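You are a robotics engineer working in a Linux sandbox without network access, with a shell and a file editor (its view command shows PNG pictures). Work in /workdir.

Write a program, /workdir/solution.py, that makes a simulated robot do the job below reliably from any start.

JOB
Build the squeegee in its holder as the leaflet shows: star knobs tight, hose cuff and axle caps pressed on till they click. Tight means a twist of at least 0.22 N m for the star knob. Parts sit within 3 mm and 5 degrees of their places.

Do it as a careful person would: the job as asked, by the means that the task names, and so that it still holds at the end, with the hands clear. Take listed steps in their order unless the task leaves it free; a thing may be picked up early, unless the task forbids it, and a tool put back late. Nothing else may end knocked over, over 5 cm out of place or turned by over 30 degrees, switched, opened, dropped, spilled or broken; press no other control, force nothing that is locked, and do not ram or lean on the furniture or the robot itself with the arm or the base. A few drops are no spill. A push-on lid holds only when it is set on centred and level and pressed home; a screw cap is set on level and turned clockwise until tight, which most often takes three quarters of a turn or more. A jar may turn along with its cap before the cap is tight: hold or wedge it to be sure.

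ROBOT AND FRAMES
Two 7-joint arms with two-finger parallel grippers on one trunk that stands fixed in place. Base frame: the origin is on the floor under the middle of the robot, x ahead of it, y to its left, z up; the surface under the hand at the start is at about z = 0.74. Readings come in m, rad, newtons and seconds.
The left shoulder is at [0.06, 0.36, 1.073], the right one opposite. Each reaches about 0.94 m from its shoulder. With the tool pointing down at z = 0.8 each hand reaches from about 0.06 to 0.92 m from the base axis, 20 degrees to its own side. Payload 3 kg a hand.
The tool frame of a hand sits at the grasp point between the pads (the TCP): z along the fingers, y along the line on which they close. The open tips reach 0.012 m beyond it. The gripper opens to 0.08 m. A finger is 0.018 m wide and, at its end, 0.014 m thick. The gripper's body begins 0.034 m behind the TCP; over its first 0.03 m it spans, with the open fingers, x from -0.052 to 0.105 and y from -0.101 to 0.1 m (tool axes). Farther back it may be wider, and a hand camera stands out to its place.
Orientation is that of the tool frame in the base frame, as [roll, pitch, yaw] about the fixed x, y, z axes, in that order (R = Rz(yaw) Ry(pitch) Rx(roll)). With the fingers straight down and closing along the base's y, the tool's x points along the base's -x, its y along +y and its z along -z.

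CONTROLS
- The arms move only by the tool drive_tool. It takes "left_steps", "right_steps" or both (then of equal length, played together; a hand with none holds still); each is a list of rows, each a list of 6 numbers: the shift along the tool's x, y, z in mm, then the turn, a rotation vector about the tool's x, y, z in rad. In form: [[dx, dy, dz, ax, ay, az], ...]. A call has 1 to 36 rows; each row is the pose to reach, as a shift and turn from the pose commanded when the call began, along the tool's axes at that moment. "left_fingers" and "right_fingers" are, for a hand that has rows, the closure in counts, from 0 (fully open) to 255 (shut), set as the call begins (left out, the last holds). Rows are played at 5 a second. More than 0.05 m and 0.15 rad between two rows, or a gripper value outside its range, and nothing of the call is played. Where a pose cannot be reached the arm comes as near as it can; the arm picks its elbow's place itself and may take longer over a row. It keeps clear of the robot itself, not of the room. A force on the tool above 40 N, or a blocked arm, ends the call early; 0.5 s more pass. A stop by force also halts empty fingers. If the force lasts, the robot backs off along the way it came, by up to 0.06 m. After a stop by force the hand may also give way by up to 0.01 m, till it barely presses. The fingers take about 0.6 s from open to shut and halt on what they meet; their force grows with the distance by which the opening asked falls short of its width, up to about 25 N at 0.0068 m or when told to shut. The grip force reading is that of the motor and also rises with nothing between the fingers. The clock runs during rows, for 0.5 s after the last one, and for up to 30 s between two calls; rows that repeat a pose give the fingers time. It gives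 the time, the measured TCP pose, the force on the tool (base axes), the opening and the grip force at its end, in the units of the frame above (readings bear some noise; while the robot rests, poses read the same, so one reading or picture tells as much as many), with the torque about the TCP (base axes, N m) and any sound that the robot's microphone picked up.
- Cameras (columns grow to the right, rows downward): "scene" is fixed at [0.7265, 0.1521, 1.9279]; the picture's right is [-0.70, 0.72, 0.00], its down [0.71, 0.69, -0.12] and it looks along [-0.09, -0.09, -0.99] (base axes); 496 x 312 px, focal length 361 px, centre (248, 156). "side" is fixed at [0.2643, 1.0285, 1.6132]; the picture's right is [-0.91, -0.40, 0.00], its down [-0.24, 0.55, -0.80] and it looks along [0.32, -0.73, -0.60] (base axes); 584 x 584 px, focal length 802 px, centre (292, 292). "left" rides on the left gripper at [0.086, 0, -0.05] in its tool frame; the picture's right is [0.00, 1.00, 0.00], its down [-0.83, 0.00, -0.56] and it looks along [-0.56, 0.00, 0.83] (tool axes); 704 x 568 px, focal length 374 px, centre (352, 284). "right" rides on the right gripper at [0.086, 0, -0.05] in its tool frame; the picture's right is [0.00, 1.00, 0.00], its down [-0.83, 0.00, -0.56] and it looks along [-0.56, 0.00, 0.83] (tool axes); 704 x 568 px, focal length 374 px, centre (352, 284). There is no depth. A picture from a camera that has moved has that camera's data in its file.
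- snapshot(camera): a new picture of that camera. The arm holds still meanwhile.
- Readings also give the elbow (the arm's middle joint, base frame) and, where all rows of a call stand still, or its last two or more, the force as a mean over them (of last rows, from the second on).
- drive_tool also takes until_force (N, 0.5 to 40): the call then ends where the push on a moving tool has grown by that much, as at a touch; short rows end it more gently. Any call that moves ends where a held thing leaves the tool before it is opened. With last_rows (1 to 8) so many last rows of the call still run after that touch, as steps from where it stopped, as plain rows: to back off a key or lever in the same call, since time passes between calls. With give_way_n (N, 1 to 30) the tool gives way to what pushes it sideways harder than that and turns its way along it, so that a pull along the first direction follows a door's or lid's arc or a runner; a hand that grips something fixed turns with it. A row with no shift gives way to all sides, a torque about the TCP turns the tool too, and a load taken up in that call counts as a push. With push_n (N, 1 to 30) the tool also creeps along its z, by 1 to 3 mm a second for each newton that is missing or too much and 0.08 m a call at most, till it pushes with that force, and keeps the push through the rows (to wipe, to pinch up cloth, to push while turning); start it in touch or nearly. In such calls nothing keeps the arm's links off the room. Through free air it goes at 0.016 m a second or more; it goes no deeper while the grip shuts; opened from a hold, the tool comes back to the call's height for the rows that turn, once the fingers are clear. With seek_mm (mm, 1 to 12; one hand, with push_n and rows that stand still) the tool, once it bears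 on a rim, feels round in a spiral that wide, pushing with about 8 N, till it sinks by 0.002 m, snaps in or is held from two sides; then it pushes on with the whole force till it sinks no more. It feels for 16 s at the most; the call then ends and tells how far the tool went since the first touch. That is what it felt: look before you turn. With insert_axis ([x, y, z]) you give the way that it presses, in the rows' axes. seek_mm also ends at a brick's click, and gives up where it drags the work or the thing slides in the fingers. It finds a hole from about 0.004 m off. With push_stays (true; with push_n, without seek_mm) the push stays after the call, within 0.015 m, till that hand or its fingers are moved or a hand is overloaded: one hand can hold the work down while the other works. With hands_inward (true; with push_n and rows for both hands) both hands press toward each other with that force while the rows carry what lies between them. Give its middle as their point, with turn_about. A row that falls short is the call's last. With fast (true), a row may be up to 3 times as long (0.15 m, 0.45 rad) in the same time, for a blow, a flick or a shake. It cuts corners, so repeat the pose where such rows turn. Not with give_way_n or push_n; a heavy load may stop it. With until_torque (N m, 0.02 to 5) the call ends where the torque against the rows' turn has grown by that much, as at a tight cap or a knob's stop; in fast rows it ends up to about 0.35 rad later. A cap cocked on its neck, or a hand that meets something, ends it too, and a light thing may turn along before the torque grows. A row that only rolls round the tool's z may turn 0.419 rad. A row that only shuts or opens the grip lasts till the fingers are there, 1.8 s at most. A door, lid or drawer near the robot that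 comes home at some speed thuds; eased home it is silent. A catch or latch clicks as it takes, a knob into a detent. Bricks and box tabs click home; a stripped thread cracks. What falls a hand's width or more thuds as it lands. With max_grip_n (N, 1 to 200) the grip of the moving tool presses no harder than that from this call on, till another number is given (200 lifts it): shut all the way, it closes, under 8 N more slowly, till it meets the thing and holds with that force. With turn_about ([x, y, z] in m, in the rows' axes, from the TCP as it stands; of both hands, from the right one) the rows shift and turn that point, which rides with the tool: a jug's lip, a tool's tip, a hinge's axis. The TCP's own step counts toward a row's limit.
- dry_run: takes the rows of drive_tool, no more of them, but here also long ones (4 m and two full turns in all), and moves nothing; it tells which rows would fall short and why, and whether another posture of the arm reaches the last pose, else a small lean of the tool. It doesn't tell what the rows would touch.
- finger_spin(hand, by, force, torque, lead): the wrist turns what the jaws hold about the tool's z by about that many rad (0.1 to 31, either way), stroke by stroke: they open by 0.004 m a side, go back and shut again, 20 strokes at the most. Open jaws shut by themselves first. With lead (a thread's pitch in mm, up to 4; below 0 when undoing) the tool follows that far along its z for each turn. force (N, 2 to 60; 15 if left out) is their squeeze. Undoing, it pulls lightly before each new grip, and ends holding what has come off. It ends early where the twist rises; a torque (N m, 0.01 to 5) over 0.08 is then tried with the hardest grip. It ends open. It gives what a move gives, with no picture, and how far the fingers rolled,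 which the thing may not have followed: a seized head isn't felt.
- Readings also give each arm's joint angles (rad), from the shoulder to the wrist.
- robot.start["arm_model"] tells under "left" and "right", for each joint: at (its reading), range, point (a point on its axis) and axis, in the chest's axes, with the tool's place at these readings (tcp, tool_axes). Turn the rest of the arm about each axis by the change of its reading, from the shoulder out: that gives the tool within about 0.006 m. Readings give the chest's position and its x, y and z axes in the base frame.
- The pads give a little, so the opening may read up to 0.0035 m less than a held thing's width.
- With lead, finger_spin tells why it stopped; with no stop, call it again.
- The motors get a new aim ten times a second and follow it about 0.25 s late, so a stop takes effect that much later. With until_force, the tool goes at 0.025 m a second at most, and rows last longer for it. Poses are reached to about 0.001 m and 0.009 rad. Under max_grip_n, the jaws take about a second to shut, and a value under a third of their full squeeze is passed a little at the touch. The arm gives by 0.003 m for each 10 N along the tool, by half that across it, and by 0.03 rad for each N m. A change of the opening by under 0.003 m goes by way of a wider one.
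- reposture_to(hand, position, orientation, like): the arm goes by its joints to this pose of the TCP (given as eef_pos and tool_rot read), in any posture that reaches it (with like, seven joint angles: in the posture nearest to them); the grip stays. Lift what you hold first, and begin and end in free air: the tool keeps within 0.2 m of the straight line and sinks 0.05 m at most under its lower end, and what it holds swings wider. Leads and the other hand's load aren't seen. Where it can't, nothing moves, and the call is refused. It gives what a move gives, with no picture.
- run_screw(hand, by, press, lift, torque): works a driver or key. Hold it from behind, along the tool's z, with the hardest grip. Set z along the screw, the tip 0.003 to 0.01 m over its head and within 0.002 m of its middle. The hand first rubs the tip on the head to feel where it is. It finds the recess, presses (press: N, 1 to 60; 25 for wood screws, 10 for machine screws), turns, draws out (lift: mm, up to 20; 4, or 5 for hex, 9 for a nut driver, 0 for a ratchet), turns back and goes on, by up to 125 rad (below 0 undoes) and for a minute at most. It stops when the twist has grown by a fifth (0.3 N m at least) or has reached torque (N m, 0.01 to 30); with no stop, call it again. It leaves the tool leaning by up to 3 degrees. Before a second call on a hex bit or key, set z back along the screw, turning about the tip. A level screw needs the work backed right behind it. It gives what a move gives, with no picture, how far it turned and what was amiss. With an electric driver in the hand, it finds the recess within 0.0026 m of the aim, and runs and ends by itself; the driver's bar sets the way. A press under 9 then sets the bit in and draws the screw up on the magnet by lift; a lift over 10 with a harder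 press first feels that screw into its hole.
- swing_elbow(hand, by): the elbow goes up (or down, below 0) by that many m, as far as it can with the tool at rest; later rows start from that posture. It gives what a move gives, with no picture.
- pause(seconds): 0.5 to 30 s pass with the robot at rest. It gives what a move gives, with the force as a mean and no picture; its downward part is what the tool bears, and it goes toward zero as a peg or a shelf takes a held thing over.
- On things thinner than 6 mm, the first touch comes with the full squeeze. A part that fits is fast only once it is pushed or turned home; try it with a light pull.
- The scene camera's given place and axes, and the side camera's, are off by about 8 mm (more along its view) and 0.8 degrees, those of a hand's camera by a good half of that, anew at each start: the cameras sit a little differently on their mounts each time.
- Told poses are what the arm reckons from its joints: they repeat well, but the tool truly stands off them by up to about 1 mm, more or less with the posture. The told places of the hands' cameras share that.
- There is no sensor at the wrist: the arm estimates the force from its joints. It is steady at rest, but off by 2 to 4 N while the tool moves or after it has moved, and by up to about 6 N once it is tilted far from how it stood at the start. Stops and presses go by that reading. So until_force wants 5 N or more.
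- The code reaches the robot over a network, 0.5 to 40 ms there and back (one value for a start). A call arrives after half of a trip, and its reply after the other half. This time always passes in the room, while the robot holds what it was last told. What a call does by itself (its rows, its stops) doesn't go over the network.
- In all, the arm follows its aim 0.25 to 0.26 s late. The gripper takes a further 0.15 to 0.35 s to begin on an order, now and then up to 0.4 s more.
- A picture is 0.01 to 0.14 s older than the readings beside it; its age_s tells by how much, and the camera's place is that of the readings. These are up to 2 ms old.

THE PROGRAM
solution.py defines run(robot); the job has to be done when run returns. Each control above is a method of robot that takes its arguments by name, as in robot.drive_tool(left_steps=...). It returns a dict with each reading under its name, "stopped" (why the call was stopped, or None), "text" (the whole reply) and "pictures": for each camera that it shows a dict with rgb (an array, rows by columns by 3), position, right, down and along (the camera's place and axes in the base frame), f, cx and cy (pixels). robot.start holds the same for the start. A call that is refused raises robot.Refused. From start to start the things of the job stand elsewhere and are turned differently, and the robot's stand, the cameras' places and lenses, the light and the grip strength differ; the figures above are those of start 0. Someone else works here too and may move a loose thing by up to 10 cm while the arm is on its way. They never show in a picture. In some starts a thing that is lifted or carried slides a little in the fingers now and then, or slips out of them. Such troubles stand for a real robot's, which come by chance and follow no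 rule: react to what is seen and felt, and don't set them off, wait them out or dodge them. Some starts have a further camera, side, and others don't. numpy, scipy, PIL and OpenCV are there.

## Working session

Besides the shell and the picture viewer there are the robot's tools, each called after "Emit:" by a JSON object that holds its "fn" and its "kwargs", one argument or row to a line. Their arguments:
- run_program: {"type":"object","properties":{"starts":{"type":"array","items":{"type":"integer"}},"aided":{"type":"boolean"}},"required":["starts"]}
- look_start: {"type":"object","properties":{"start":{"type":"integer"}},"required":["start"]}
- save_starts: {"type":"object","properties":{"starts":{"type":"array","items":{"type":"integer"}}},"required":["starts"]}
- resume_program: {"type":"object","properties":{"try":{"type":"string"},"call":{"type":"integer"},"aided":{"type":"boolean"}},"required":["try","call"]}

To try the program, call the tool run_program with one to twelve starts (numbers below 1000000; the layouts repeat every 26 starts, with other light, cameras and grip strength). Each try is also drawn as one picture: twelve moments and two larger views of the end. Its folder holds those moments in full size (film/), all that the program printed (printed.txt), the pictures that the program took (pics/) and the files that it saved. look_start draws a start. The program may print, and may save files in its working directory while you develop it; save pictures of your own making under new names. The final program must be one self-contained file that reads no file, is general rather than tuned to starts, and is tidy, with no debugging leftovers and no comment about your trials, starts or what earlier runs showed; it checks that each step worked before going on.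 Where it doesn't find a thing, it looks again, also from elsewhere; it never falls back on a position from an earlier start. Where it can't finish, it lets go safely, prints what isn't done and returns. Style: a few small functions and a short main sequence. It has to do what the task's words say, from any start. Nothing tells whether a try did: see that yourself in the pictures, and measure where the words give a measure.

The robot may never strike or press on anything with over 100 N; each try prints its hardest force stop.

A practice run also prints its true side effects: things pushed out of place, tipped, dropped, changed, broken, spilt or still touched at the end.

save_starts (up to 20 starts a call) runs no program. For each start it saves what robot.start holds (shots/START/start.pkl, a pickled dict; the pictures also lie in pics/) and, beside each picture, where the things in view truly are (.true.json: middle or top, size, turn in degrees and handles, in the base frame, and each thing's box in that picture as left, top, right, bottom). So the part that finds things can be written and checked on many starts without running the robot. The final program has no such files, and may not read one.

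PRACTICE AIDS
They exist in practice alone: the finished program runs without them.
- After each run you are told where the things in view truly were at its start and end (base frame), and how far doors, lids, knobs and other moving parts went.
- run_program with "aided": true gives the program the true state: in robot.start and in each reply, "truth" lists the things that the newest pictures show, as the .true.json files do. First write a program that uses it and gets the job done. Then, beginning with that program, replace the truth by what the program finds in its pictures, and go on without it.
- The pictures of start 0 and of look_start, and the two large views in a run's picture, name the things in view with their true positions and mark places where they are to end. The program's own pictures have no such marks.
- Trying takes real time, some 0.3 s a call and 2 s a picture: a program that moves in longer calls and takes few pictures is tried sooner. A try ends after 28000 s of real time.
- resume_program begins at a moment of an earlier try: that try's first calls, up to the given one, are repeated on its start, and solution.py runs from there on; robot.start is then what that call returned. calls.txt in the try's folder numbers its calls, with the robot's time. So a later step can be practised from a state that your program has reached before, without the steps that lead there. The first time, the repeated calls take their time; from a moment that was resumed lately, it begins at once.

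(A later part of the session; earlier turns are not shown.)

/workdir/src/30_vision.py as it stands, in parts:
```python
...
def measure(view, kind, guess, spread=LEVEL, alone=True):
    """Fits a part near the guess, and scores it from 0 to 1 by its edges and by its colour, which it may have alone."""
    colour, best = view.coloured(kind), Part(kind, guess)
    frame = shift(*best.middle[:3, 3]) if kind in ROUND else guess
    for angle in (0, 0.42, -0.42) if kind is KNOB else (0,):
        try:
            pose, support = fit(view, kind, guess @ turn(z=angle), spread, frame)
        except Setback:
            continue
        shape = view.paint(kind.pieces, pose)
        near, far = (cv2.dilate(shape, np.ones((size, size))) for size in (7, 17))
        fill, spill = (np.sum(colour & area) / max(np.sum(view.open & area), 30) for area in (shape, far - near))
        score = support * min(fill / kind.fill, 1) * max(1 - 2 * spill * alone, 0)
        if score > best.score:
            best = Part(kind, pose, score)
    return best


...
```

```bash
cd /workdir; for s in 118 119 122 124 129 133; do echo "== $s"; grep 'TROUBLE\|FALLEN\|LIFT\|PRINT\|GAVE\|Error' runs/031_start$s/trace.txt | sed 's/ rubber strip//g; s/Setback: //' | grep -v 'dropped on\|is built\|real s' | cut -c1-170 | awk '{k=$0; sub(/^\[[^]]*\] /,"",k); if (!(substr(k,1,22) in seen) || k ~ /TROUBLE/) print; seen[substr(k,1,22)]=1}' | head -16; done; cut -c1-160 /tmp/surv.txt | grep -v '17 {} \[\]'
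```

```text
== 118
[128 c49 v17 345] TROUBLE plain 0.8 [] [('notched', [0.655, 0.063, 0.764], -90.0, 0), ('plain r', [0.766, 0.051, 0.771], -88.0, 33)]
[140 c57 v20 451] FALLEN plain 0.81 [0.764 0.051 0.774] z [ 0.53 -0.    0.84] x [ 0.84  0.04 -0.53]
[140 c57 v20 451] LIFT 0.81 [0.7644 0.0509 0.7739] [ 0.53 -0.    0.84] inf None
[140 c57 v20 451] PRINT the hands can't get at the plain.
[167 c63 v24 576] FALLEN notched 0.73 [0.652 0.065 0.764] z [0.03 0.02 1.  ] x [ 1.    0.01 -0.03]
[205 c75 v26 641] TROUBLE notched 0.15 [] [('notched', [0.608, 0.073, 0.756], -68.0, 86), ('plain r', [0.766, 0.051, 0.771], -88.0, 33)]
[218 c83 v29 737] FALLEN notched 0.75 [0.608 0.073 0.754] z [-0.93 -0.37  0.07] x [0.07 0.   1.  ]
[218 c83 v29 738] LIFT 0.75 [0.6078 0.0727 0.7535] [-0.93 -0.37  0.07] 1.52 ('left', [11.4, 100.2, 24.5], np.float64(0.069))
[236 c85 v30 747] LIFT 0.74 [0.6083 0.0721 0.7538] [-0.93 -0.37  0.07] 1.52 ('left', [11.4, 100.2, 24.5], np.float64(0.069))
[350 c133 v40 1019] PRINT the plain was not found.
[356 c136 v42 1061] FALLEN plain 0.83 [0.765 0.05  0.774] z [ 0.53 -0.01  0.85] x [ 0.84  0.04 -0.53]
[356 c136 v42 1061] LIFT 0.83 [0.7646 0.0505 0.7737] [ 0.53 -0.01  0.85] inf None
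[365 c139 v44 1096] FALLEN plain 0.8 [0.765 0.05  0.774] z [ 0.53 -0.01  0.85] x [ 0.84  0.04 -0.53]
[365 c139 v44 1096] LIFT 0.8 [0.7646 0.0502 0.7737] [ 0.53 -0.01  0.85] inf None
[373 c142 v46 1131] LIFT 0.81 [0.7646 0.0504 0.7737] [ 0.53 -0.01  0.84] inf None
[382 c145 v48 1164] FALLEN plain 0.79 [0.765 0.051 0.774] z [ 0.54 -0.01  0.84] x [ 0.84  0.04 -0.53]
== 119
[123 c50 v17 341] TROUBLE plain 0.25 [] [('notched', [0.657, -0.05, 0.764], -90.0, 0), ('plain r', [0.661, -0.051, 0.813], -90.0, 0)]
[146 c61 v22 472] FALLEN plain 0.74 [ 0.659 -0.052  0.814] z [0.   0.01 1.  ] x [ 1. -0. -0.]
[146 c61 v22 472] LIFT 0.74 [ 0.6587 -0.0519  0.8137] [0.   0.01 1.  ] -0.3 ('left', [8.4, 100.0, 47.5], 0.0296)
[163 c64 v23 483] LIFT 0.68 [ 0.6589 -0.0511  0.8145] [0.02 0.   1.  ] -0.3 ('left', [8.4, 100.0, 47.5], 0.0296)
[200 c79 v26 615] PRINT the plain was not found.
[208 c82 v28 668] FALLEN plain 0.73 [ 0.614 -0.048  0.755] z [-1.    0.05  0.07] x [ 0.06 -0.02  1.  ]
[208 c82 v28 670] LIFT 0.73 [ 0.6143 -0.0484  0.7545] [-1.    0.05  0.07] inf None
[208 c82 v28 670] PRINT the hands can't get at the plain.
[230 c88 v32 785] FALLEN notched 0.72 [ 0.655 -0.052  0.765] z [0.02 0.01 1.  ] x [ 1.   -0.01 -0.02]
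[264 c100 v34 839] TROUBLE notched 0.78 [] [('notched', [0.795, -0.049, 0.777], -90.0, 0), ('plain r', [0.614, -0.047, 0.756], -93.0, 86)]
[295 c114 v41 986] FALLEN notched 0.73 [ 0.798 -0.05   0.777] z [-0.19  0.03  0.98] x [ 0.98 -0.    0.19]
[295 c114 v41 988] LIFT 0.73 [ 0.7983 -0.05    0.7769] [-0.19  0.03  0.98] 1.85 ('right', [22.2, -161.7, 51.3], 0.0296)
[308 c116 v42 1001] LIFT 0.34 [ 0.7907 -0.0371  0.7712] [ 0.01 -0.01  1.  ] inf None
[310 c118 v42 1003] GAVE UP plain
[326 c124 v45 1058] PRINT the notched was not found.
[332 c127 v47 1088] FALLEN notched 0.71 [ 0.796 -0.055  0.786] z [-0.24  0.02  0.97] x [0.97 0.01 0.23]
== 122
[127 c49 v17 379] TROUBLE plain 0.95 [] [('notched', [0.655, 0.063, 0.764], -89.0, 0), ('plain r', [0.794, 0.052, 0.815], -88.0, 12)]
[139 c57 v20 466] FALLEN plain 0.82 [0.793 0.052 0.816] z [ 0.18 -0.    0.98] x [ 0.98  0.02 -0.18]
[139 c57 v20 467] LIFT 0.82 [0.7927 0.052  0.8161] [ 0.18 -0.    0.98] inf None
[139 c57 v20 467] PRINT the hands can't get at the plain.
[166 c63 v24 600] FALLEN notched 0.8 [0.653 0.062 0.765] z [ 0.02 -0.01  1.  ] x [ 1.    0.01 -0.02]
[196 c70 v26 663] PRINT the fingers struck the notched.
[203 c75 v28 722] FALLEN notched 0.72 [0.642 0.137 0.769] z [0.22 0.   0.98] x [ 0.97  0.01 -0.22]
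[203 c75 v28 722] LIFT 0.72 [0.6419 0.1369 0.7692] [0.22 0.   0.98] -0.3 ('left', [8.4, 100.0, 47.5], 0.0296)
[218 c77 v29 731] PRINT the notched is not where it was.
[237 c85 v33 855] FALLEN notched 0.77 [0.646 0.136 0.765] z [ 0.02 -0.    1.  ] x [ 1.    0.01 -0.02]
[303 c107 v37 999] TROUBLE notched 0.4 [] [('notched', [0.694, 0.089, 0.763], -88.0, 90), ('plain r', [0.794, 0.052, 0.815], -88.0, 12)]
[310 c112 v38 1026] GAVE UP plain
[333 c118 v41 1096] PRINT the plain was not found.
[340 c121 v43 1131] FALLEN plain 0.81 [0.793 0.052 0.816] z [ 0.18 -0.    0.98] x [ 0.98  0.02 -0.18]
[340 c121 v43 1131] LIFT 0.81 [0.793  0.0521 0.816 ] [ 0.18 -0.    0.98] inf None
[351 c124 v45 1162] LIFT 0.82 [0.7929 0.0519 0.8164] [ 0.18 -0.    0.98] inf None
== 124
[117 c44 v17 270] PRINT the fingers struck the plain.
[124 c49 v19 339] FALLEN plain 0.73 [0.619 0.017 0.766] z [0.27 0.06 0.96] x [ 0.96  0.02 -0.28]
[124 c49 v19 342] LIFT 0.73 [0.6193 0.0167 0.7657] [0.27 0.06 0.96] 1.2 ('right', [21.7, -160.0, 47.5], 0.0296)
[142 c52 v20 353] PRINT the plain is not where it was.
[151 c58 v22 421] FALLEN plain 0.71 [0.62  0.017 0.766] z [0.22 0.06 0.97] x [ 0.97  0.03 -0.22]
[151 c58 v22 422] LIFT 0.71 [0.6204 0.0172 0.7655] [0.22 0.06 0.97] 1.2 ('right', [12.1, -120.0, 47.5], 0.0196)
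[178 c67 v25 490] LIFT 0.71 [0.6206 0.0154 0.7667] [0.23 0.03 0.97] 0.9 ('right', [21.7, -160.0, 47.5], 0.0296)
[205 c76 v28 575] FALLEN plain 0.75 [0.62  0.015 0.768] z [0.27 0.02 0.96] x [ 0.96  0.03 -0.27]
[205 c76 v28 576] LIFT 0.75 [0.6198 0.0147 0.7681] [0.27 0.02 0.96] 1.2 ('right', [12.1, -120.0, 47.5], 0.0196)
[225 c81 v29 590] GAVE UP plain
[254 c94 v33 717] FALLEN notched 0.73 [0.651 0.045 0.77 ] z [0.2  0.03 0.98] x [ 0.98  0.01 -0.2 ]
[254 c94 v33 717] LIFT 0.73 [0.6507 0.0449 0.7704] [0.2  0.03 0.98] -0.3 ('left', [8.4, 100.0, 47.5], 0.0296)
[270 c96 v34 727] LIFT 0.44 [0.6477 0.0451 0.7612] [0.24 0.04 0.97] -0.3 ('left', [8.4, 100.0, 47.5], 0.0296)
[307 c112 v40 896] FALLEN notched 0.69 [0.653 0.046 0.765] z [ 0.04 -0.01  1.  ] x [ 1.    0.01 -0.04]
[342 c124 v44 1009] LIFT 0.73 [0.6509 0.0504 0.7699] [0.19 0.03 0.98] -0.3 ('left', [8.4, 100.0, 47.5], 0.0296)
[357 c126 v45 1017] PRINT the notched is not where it was.
== 129
[305 c130 v29 654] TROUBLE plain 0.7 [] [('notched', [0.657, 0.0, 0.764], -90.0, 0), ('plain r', [0.731, 0.008, 0.773], -90.0, 0)]
[316 c138 v32 727] FALLEN plain 0.7 [0.728 0.008 0.773] z [-0.01  0.01  1.  ] x [1.   0.   0.01]
[316 c138 v32 728] LIFT 0.7 [0.7278 0.0085 0.7734] [-0.01  0.01  1.  ] -0.3 ('left', [8.4, 100.0, 47.5], 0.0296)
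[332 c140 v33 737] LIFT 0.7 [0.7279 0.0077 0.7737] [0.01 0.   1.  ] -0.3 ('left', [8.4, 100.0, 47.5], 0.0296)
[408 c173 v39 899] TROUBLE notched 0.55 [] [('notched', [0.717, 0.014, 0.781], -58.0, 107), ('plain r', [0.796, 0.001, 0.777], -90.0, 0)]
[420 c181 v42 955] FALLEN notched 0.81 [0.718 0.013 0.779] z [-0.77 -0.56 -0.3 ] x [-0.38  0.02  0.92]
[420 c181 v42 957] LIFT 0.81 [0.7175 0.0131 0.7789] [-0.77 -0.56 -0.3 ] 2.07 ('right', [19.5, -139.3, 24.5], np.float64(0.069))
[435 c184 v43 967] LIFT 0.63 [0.717  0.014  0.7795] [-0.77 -0.56 -0.3 ] 2.07 ('right', [19.5, -139.3, 24.5], np.float64(0.069))
[487 c204 v46 1052] PRINT the notched is not where it was.
[493 c209 v48 1092] FALLEN notched 0.72 [0.644 0.052 0.769] z [0.22 0.01 0.97] x [ 0.97 -0.03 -0.22]
[493 c209 v48 1092] LIFT 0.72 [0.644  0.0519 0.7695] [0.22 0.01 0.97] -0.3 ('left', [8.4, 100.0, 47.5], 0.0296)
[506 c211 v49 1101] LIFT 0.32 [0.6387 0.0431 0.7561] [0.27 0.02 0.96] -0.3 ('left', [8.4, 100.0, 47.5], 0.0296)
[544 c226 v51 1160] PRINT the left hand was stopped: stopped in row 9 (left hand): the held thing left the tool; the commanded pose is now the measured one.
[555 c233 v54 1202] FALLEN notched 0.77 [0.609 0.027 0.754] z [-0.99 -0.16  0.07] x [0.06 0.03 1.  ]
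[555 c233 v54 1202] LIFT 0.77 [0.6093 0.0272 0.7537] [-0.99 -0.16  0.07] 1.52 ('right', [11.4, -100.2, 24.5], np.float64(0.069))
[571 c236 v55 1215] LIFT 0.62 [0.6094 0.0277 0.7535] [-0.99 -0.15  0.07] 1.52 ('right', [11.4, -100.2, 24.5], np.float64(0.069))
== 133
[210 c83 v23 544] PRINT the fingers missed the axle cap.
[352 c149 v34 811] TROUBLE plain 0.38 [] [('notched', [0.657, 0.1, 0.764], -90.0, 0), ('plain r', [0.676, 0.099, 0.764], -90.0, 0)]
[363 c157 v37 885] FALLEN plain 0.73 [0.671 0.099 0.766] z [0.12 0.02 0.99] x [ 0.99 -0.01 -0.12]
[363 c157 v37 887] LIFT 0.73 [0.6713 0.0992 0.7662] [0.12 0.02 0.99] inf None
[363 c157 v37 887] PRINT the hands can't get at the plain.
[375 c160 v39 937] FALLEN notched 0.71 [0.654 0.099 0.765] z [0.05 0.   1.  ] x [ 1.    0.   -0.05]
[403 c167 v41 988] PRINT the fingers struck the notched.
[410 c172 v43 1041] FALLEN notched 0.73 [0.652 0.102 0.767] z [0.18 0.04 0.98] x [ 0.98 -0.01 -0.18]
[410 c172 v43 1041] LIFT 0.73 [0.652  0.1021 0.7674] [0.18 0.04 0.98] inf None
[422 c175 v45 1088] FALLEN plain 0.74 [0.671 0.099 0.766] z [0.12 0.02 0.99] x [ 0.99 -0.01 -0.12]
[422 c175 v45 1089] LIFT 0.74 [0.6713 0.099  0.7664] [0.12 0.02 0.99] inf None
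[422 c175 v45 1089] GAVE UP plain
[469 c189 v50 1169] LIFT 0.46 [0.6689 0.0968 0.7652] [0.2  0.01 0.98] -0.3 ('left', [8.4, 100.0, 47.5], 0.0296)
[482 c199 v52 1209] FALLEN plain 0.72 [0.674 0.1   0.765] z [0.01 0.03 1.  ] x [ 1.   -0.01 -0.01]
[515 c211 v56 1275] FALLEN plain 0.78 [0.671 0.1   0.766] z [0.12 0.03 0.99] x [ 0.99 -0.01 -0.12]
[515 c211 v56 1276] LIFT 0.78 [0.671  0.1001 0.7662] [0.12 0.03 0.99] -0.3 ('left', [8.4, 100.0, 47.5], 0.0296)
6 18 {'cap': 1} [('wheel', [0.84, -0.428], [0.73, 0.79, 0.83, 0.0, 0.0, 0.0])] err 3.2 min [(0.4, 'cap'), (0.53, 'grid')]
9 16 {'washer': -1} [('washer', [0.565, -0.105], [0.48, 0.2, 0.42, 0.25, 0.0, 0.0])] err 2.8 min [(0.62, 'seal'), (0.64, 'knob')]
2 17 {'washer': 1, 'bush': -1} [('bush', [0.68, 0.369], [0.0, 0.0, 0.0, 0.7, 0.63, 0.05])] err 1.5 min [(0.58, 'knob'), (0.59, 'knob')]
16 17 {} [('washer', [0.648, 0.438], [0.0, 0.0, 0.0, 0.75, 0.56, 0.62])] err 3.1 min [(0.58, 'cap'), (0.59, 'wheel')]
```

```bash
cd /workdir; ls; wc -l src/*.py; ls runs | tail -15; cat build.sh
```

```text
__pycache__
build.sh
dev
pics
res.sh
runs
shots
solution.py
src
start0
tools
  245 src/10_geometry.py
  171 src/20_hand.py
  417 src/30_vision.py
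  156 src/40_survey.py
  248 src/45_plan.py
   50 src/48_check.py
  136 src/50_arcs.py
  125 src/55_fallen.py
  218 src/60_round.py
  128 src/70_body.py
   74 src/80_run.py
 1968 total
030_start119
030_start129
030_start133
031_start104
031_start105
031_start109
031_start110
031_start113
031_start114
031_start118
031_start119
031_start122
031_start124
031_start129
031_start133
#!/bin/bash
# build.sh final | build.sh [before-hooks file] ; DEV='python line' is appended after the hooks
cd /workdir
if [ "$1" = final ]; then cat src/*.py > solution.py
else cat src/*.py "$@" dev/debug.py > solution.py; echo "$DEV" >> solution.py; fi
python3 -m py_compile solution.py
```

```bash
cd /workdir; cat src/55_fallen.py
```

```text
# ---------------------------------------------------------------- a strip that has fallen

def drawn_back(pose, by):
    return pose @ shift(z=-by)


def look_at_strip(hand, kind):
    """A view for a strip that may lie on anything, with the other strip left out."""
    view = hand.look()
    other = cv2.morphologyEx(view.coloured(STRIPS[kind is PLAIN]), cv2.MORPH_OPEN, np.ones((3, 3)))
    view.open[cv2.dilate(other, np.ones((9, 9))) > 0] = 0
    return view


def find_fallen(job, hand, kind):
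    """Looks for a strip on the bench and on the body, in whatever pose."""
    found = []
    for x, y in ((-0.12, 0.02), (-0.02, 0.02), (-0.1, -0.08)):
        if not any(part.score > 0.7 for part in found):
            hand.travel(overlook(hand, apply(hand.body, (x, hand.side * y, -PLATE)), 0.36), width=0.08)
            job.loose = [part for part in job.loose if part.kind in ROUND]
            job.notice(job.look_at_bench(hand), [other for other in job.kinds if other is not kind])
            found.append(spot_fallen(look_at_strip(hand, kind), kind))
    return max(found, key=lambda part: part.score)


def plan_lift(job, hands, strip):
    """The best way to grip a fallen strip: by its head if that is up, else across its height."""
    best = Plan()
    for hand in hands:
        relief = obstacles(job, hand)
        for y, roll, lean, depth, play in product((0.1, 0.08, 0.12, 0.14, 0.16), (0, np.pi / 2, -np.pi / 2),
                                                  (0, 0.25, -0.25), (0.003, 0.007), (0.02, 0.01)):
            z, width = (strip.kind.height / 2, strip.kind.height) if roll else (0.0445, strip.kind.grip_width)
            hold = arc_grip(hand, y, z, depth, lean, roll)
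            poses = [drawn_back(strip.pose @ hold, by) for by in (0, 0.02, 0.04, 0.08)]
            cost = abs(roll) + 20 * abs(y - 0.1) + abs(lean) + 100 * depth - 30 * play
            if cost < best.cost and poses[0][2, 2] < -0.6 and hand.reaches(*poses):
                points = [apply(pose, hand_points(width + play)) for pose in poses]
                cost += relief.crowding(np.vstack([apply(poses[0], hand_points(width)), *points]))
                if cost < best.cost:
                    best = Plan(cost, hand, hold, Stance(opening=width + play))
    return best


def close_on(hand, kind, pose, opening):
    """Brings the fingers along their length round a strip and grips it."""
    hand.go(drawn_back(pose, 0.08), drawn_back(pose, 0.03), width=opening)
    try:
        if hand.feel(pose) and distance(hand.pose, pose) > 0.003:
            raise Setback(f"the fingers struck the {kind.name}")
        hand.take(kind)
    except Setback:
        hand.grip(opening)
        hand.go(drawn_back(pose, 0.08))
        raise


def meeting_place(*grips):
    """A pose of a strip, half rolled over, in which both hands have their grips in reach."""
    roll = np.pi / 4 * np.sign(grips[0][1][0, 2])
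    for x, yaw in product((0.66, 0.62, 0.58, 0.54), (0, 0.3, -0.3, 0.6, -0.6)):
        place = shift(x, 0, TABLE + 0.16) @ turn(z=yaw) @ turn(y=roll) @ inv(STRIP_MIDDLE)
        if all(hand.reaches(place @ grip, drawn_back(place @ grip, 0.08), spare=0.02) for hand, grip in grips):
            return place
    raise Setback("the hands can't meet")


def hand_over(job, giver, kind, held):
    """Passes a strip to the other hand, which takes it by its head. Returns that hand and how it holds it."""
    taker = job.hands[giver.side > 0]
    grip = arc_grip(taker, 0.1, 0.0445, 0.003)
    place = meeting_place((giver, inv(held)), (taker, grip))
    carry(job, giver, kind, held, place @ inv(held))
    taker.travel(drawn_back(place @ grip, 0.08), width=0.08, height=1.0)
    place, support = fit(taker.look(), kind, place, (0.005, 0.002, 0.002, 0.01, 0.03, 0.05), reaches=(24, 16, 8, 4, 2))
    if support < 0.3:
        raise Setback(f"the {kind.name} has slid in the fingers")
    close_on(taker, kind, place @ grip, 0.035)
    giver.grip(0.08)
    giver.source = None
    giver.go(drawn_back(giver.aim, 0.08))
    return job.use(taker), inv(taker.pose) @ place


def lift_strip(job, strip):
    """Picks a fallen strip up. Returns the hand that then holds its head, and how."""
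    kind, plan = strip.kind, plan_lift(job, job.hands, strip)
    if plan.hand:
        job.use(plan.hand).travel(drawn_back(strip.pose @ plan.hold, 0.08), width=0.08)
        strip = measure_fallen(look_at_strip(plan.hand, kind), kind, strip.pose)
        if strip.score < 0.25:
            raise Setback(f"the {kind.name} is not where it was")
        plan = plan_lift(job, [plan.hand], strip)
    if not plan.hand:
        if job.todo[1][1] in STRIPS:        # the leaflet leaves the order of the two strips free
            job.todo[:2] = job.todo[1], job.todo[0]
        raise Setback(f"the hands can't get at the {kind.name}")
    hand, by_head = plan.hand, plan.pick.opening < kind.height
    close_on(hand, kind if by_head else replace(kind, grip_width=kind.height), strip.pose @ plan.hold, plan.pick.opening)
    return (hand, inv(plan.hold)) if by_head else hand_over(job, hand, kind, inv(plan.hold))


def stand_up(job, strip):
    """Stands a fallen strip on the bench, in front of the cover."""
    hand, held = lift_strip(job, strip)
    places = [hand.body @ shift(x, y, -PLATE) for x in (-0.19, -0.17, -0.21, -0.225) for y in (0, 0.03, -0.03)]
    places = [place for place in places if hand.reaches(place @ inv(held))] or places
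    hand.source = obstacles(job, hand).by_room(places, np.vstack(STRIP))[0] @ inv(held)
    carry(job, hand, strip.kind, held, raised(hand.source, 0.02))
    hand.feel(hand.source, pace=0.003)
    hand.let_go()


def retrieve(job, kind, seat):
    """Sees where a strip is after a setback, and stands it up if need be. Returns whether it has fallen home."""
    hand = job.beside_body()
    strip = find_fallen(job, hand, kind)
    if strip.score < 0.5 or distance(strip.pose, hand.body @ seat) < 0.005:
        return has_fallen_home(hand, kind, seat)
    if strip.tilt > 0.12 or strip.pose[2, 3] > TABLE + 0.004:
        stand_up(job, strip)
    return False
```

```bash
cd /workdir; cat src/50_arcs.py
```

```text
# ---------------------------------------------------------------- carrying and setting down

def carry(job, hand, kind, held, *goals):
    """Carries a part by way of the goals, no higher than the things on the way ask for."""
    relief = obstacles(job, hand)
    points = np.vstack([hand_points(round(hand.width, 3)), apply(held, np.vstack(kind.pieces))])
    poses = [hand.aim, *hand.path([at_height(goal, hand.aim[2, 3]) for goal in goals], 0.022)]
    needs = [relief.rise(apply(pose, points), 25) + 0.009 for pose in poses[1:]]
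    rises = np.maximum.accumulate(np.maximum(needs + [goals[-1][2, 3] - hand.aim[2, 3]], 0.032))
    hand.go(*map(raised, poses, rises), goals[-1], pace=0.03)


def lower(hand, kind, goal, slack):
    """Lowers the held part to within the slack of its goal, feeling for the hole where it bears."""
    def there():
        return hand.pose[2, 3] < goal[2, 3] + slack or hand.clicked

    for _ in range(3):
        hand.feel(at_height(hand.aim, goal[2, 3]), pace=0.002)
        if there() or not hand.seek():
            break
    if not there():
        raise Setback(f"the {kind.name} did not go on")


# ---------------------------------------------------------------- the strips and the cover

OVER_NECK = NECK_TOP + 0.012


def arc_grip(hand, y, z, depth, lean=0.0, roll=0.0):
    """The tool's pose in an arc's frame, closing across it with the camera toward its end."""
    y *= hand.side
    return (on_arc(y, z) @ turn(z=-np.arcsin(y / ARC)) @ turn(y=-roll)
            @ tool((0, 0, 0), -hand.side * np.pi / 2, lean) @ shift(z=-depth))


def pick_arc(job, hand, part, grip, opening, squeeze=None):
    """Looks at a long part from close by and grips it. Returns how it is held."""
    hand.travel(within_reach(hand, part.pose @ arc_grip(hand, 0.098, part.kind.height + 0.07, 0)), width=0.08)
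    view = job.look_at_bench(hand)
    job.loose.remove(part)
    part = measure(view, part.kind, match_ends(view, part.kind, measure(view, part.kind, part.pose).pose))
    if part.score < 0.35:
        raise Setback(f"the {part.kind.name} is not where it was")
    hand.go(raised(part.pose @ grip, 0.07), raised(part.pose @ grip, 0.025), width=opening)
    if hand.feel(part.pose @ grip):
        raise Setback(f"the fingers struck the {part.kind.name}")
    hand.take(part.kind, squeeze)
    return inv(hand.pose) @ part.pose


def drag_strip(job, hand, strip, wanted):
    """Drags a strip to where the wanted grip is free and in reach, by whatever spot the fingers fit round."""
    relief = obstacles(job, hand, strip)
    grips = [arc_grip(hand, y, 0.0445, 0.008) for y in sorted(np.linspace(-0.174, 0.174, 31), key=abs)]
    grip = min(grips, key=lambda grip: relief.crowding(apply(strip.pose @ grip, hand_points(0.018))))
    back = np.clip(hand.body[0, 3] - 0.232 - strip.pose[0, 3], -0.04, 0)
    moves = [shift(x, y) for x in np.arange(back, 0.061, 0.01) for y in (0, 0.03, -0.03)]
    moves = [move for move in moves if hand.reaches(move @ strip.pose @ wanted)] or moves
    move = relief.by_room(moves, apply(strip.pose, np.vstack(STRIP)))[0]
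    pick_arc(job, hand, strip, grip, 0.018)
    hand.go(move @ raised(hand.aim, 0.001), pace=0.01)
    hand.let_go()


def enter_slot(job, hand, kind, seat, held, short):
    """Lowers the held strip into its slot, one end first, till it is this short of its seat."""
    nose_down = turn(x=-0.03 * hand.side)
    for aside in (0, -0.0015, 0.0015):
        over = raised(hand.body @ seat @ nose_down @ inv(held), 0.068)
        hand.travel(over, height=over[2, 3] + 0.04 * (seat[0, 3] > 0), pace=0.025)
        view = hand.look()
        held = in_fingers(hand, view, kind, held, (0.005, 0.0004, 0.003, 0.04, 0.05, 0.008), most=0.2)
        for part in job.built:
            view.hide(SHOWING[part.kind].pieces, hand.body @ part.pose)
        body, support = fit(view, BODY, hand.body, (0.001, 0.001, 0.0003, 0, 0, 0.004), reaches=(4, 2))
        place = (body if support > 0.35 else hand.body) @ seat @ shift(aside)
        hand.trim(raised(place @ nose_down @ inv(held), 0.048))
        goal = place @ inv(held)
        hand.feel(raised(hand.aim, -0.018), raised(goal, 0.02), raised(goal, short), pace=0.003)
        if hand.pose[2, 3] < goal[2, 3] + 0.028:
            return
    raise Setback(f"the {kind.name} did not enter its slot")


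def fit_strip(job, kind, seat):
    """Sets a strip into its slot. A far slot needs a slanting grip."""
    if job.retrying and retrieve(job, kind, seat):
        return
    hand = job.beside_body()
    grip, opening, short, squeeze = arc_grip(hand, 0.098, 0.0445, 0.008), 0.022, 0.001, None
    if not hand.reaches(hand.body @ seat @ grip):
        grip, opening, short, squeeze = arc_grip(hand, 0.098, 0.0445, 0.0092, roll=0.7), 0.028, 0.016, 12
    strip = find_arc(job, hand, kind)
    crowded = obstacles(job, hand, strip).crowding(apply(strip.pose @ grip, hand_points(opening))) == np.inf
    if crowded or not hand.reaches(strip.pose @ grip):
        drag_strip(job, hand, strip, grip)
        strip = find_arc(job, hand, kind)
    enter_slot(job, hand, kind, seat, pick_arc(job, hand, strip, grip, opening, squeeze), short)
    leave_seated(hand, kind, seat, 0.008)


def draw_cover(hand, cover):
    """Draws the cover clear of the body with one finger in its middle hole."""
    pose = tool(cover.pose[:3, 3] + [0, 0, 0.0045], 0, -0.2, hand.side * 0.12) @ shift(0, hand.side * 0.0468, -0.012)
    hand.travel(raised(pose, 0.02), width=0.08)
    if not hand.feel(pose):
        hand.feel(shift(hand.body[0, 3] - 0.155 - cover.pose[0, 3]) @ pose, force=20, pace=0.005)
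    hand.go(raised(hand.aim, 0.03), settle=0)


def fit_cover(job, kind, seat):
    """Lowers the cover over the neck. Over a far body it is held tilted and slides the last bit."""
    hand = job.beside_body()
    if job.retrying and has_fallen_home(hand, kind, seat):
        return
    cover = find_arc(job, hand, kind)
    if cover.pose[0, 3] > hand.body[0, 3] - 0.138:
        draw_cover(hand, cover)
        cover = find_arc(job, hand, kind)
    if cover.pose[0, 3] > hand.body[0, 3] - 0.138:
        raise Setback("the cover lies too near the body")
    grips = [arc_grip(hand, 0, 0.0015 + 0.009 * (np.cos(lean) - np.sin(lean)), 0.003, lean)
             for lean in (0, -0.12, -0.24, -0.35)]
    ways = [(raised(hand.body @ seat, 0 if tilt < 0.07 else 0.025) @ turn(y=-tilt), grip)
            for tilt in np.arange(0, 0.6, 0.02) for grip in grips]
    goal, grip = next((way for way in ways if hand.reaches(way[0] @ way[1])), ways[-1])
    held = pick_arc(job, hand, cover, grip, 0.075)
    carry(job, hand, kind, held, at_height(goal, TABLE + PLATE + OVER_NECK) @ inv(held))
    held = in_fingers(hand, hand.look(), kind, held, (0.0005, 0.0004, 0.001, 0.03, 0.1, 0.008))
    hand.trim(at_height(goal, TABLE + PLATE + NECK_TOP + 0.006) @ inv(held))
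    lower(hand, kind, goal @ inv(held), 0.004)
    leave_seated(hand, kind, seat, 0.015)
```

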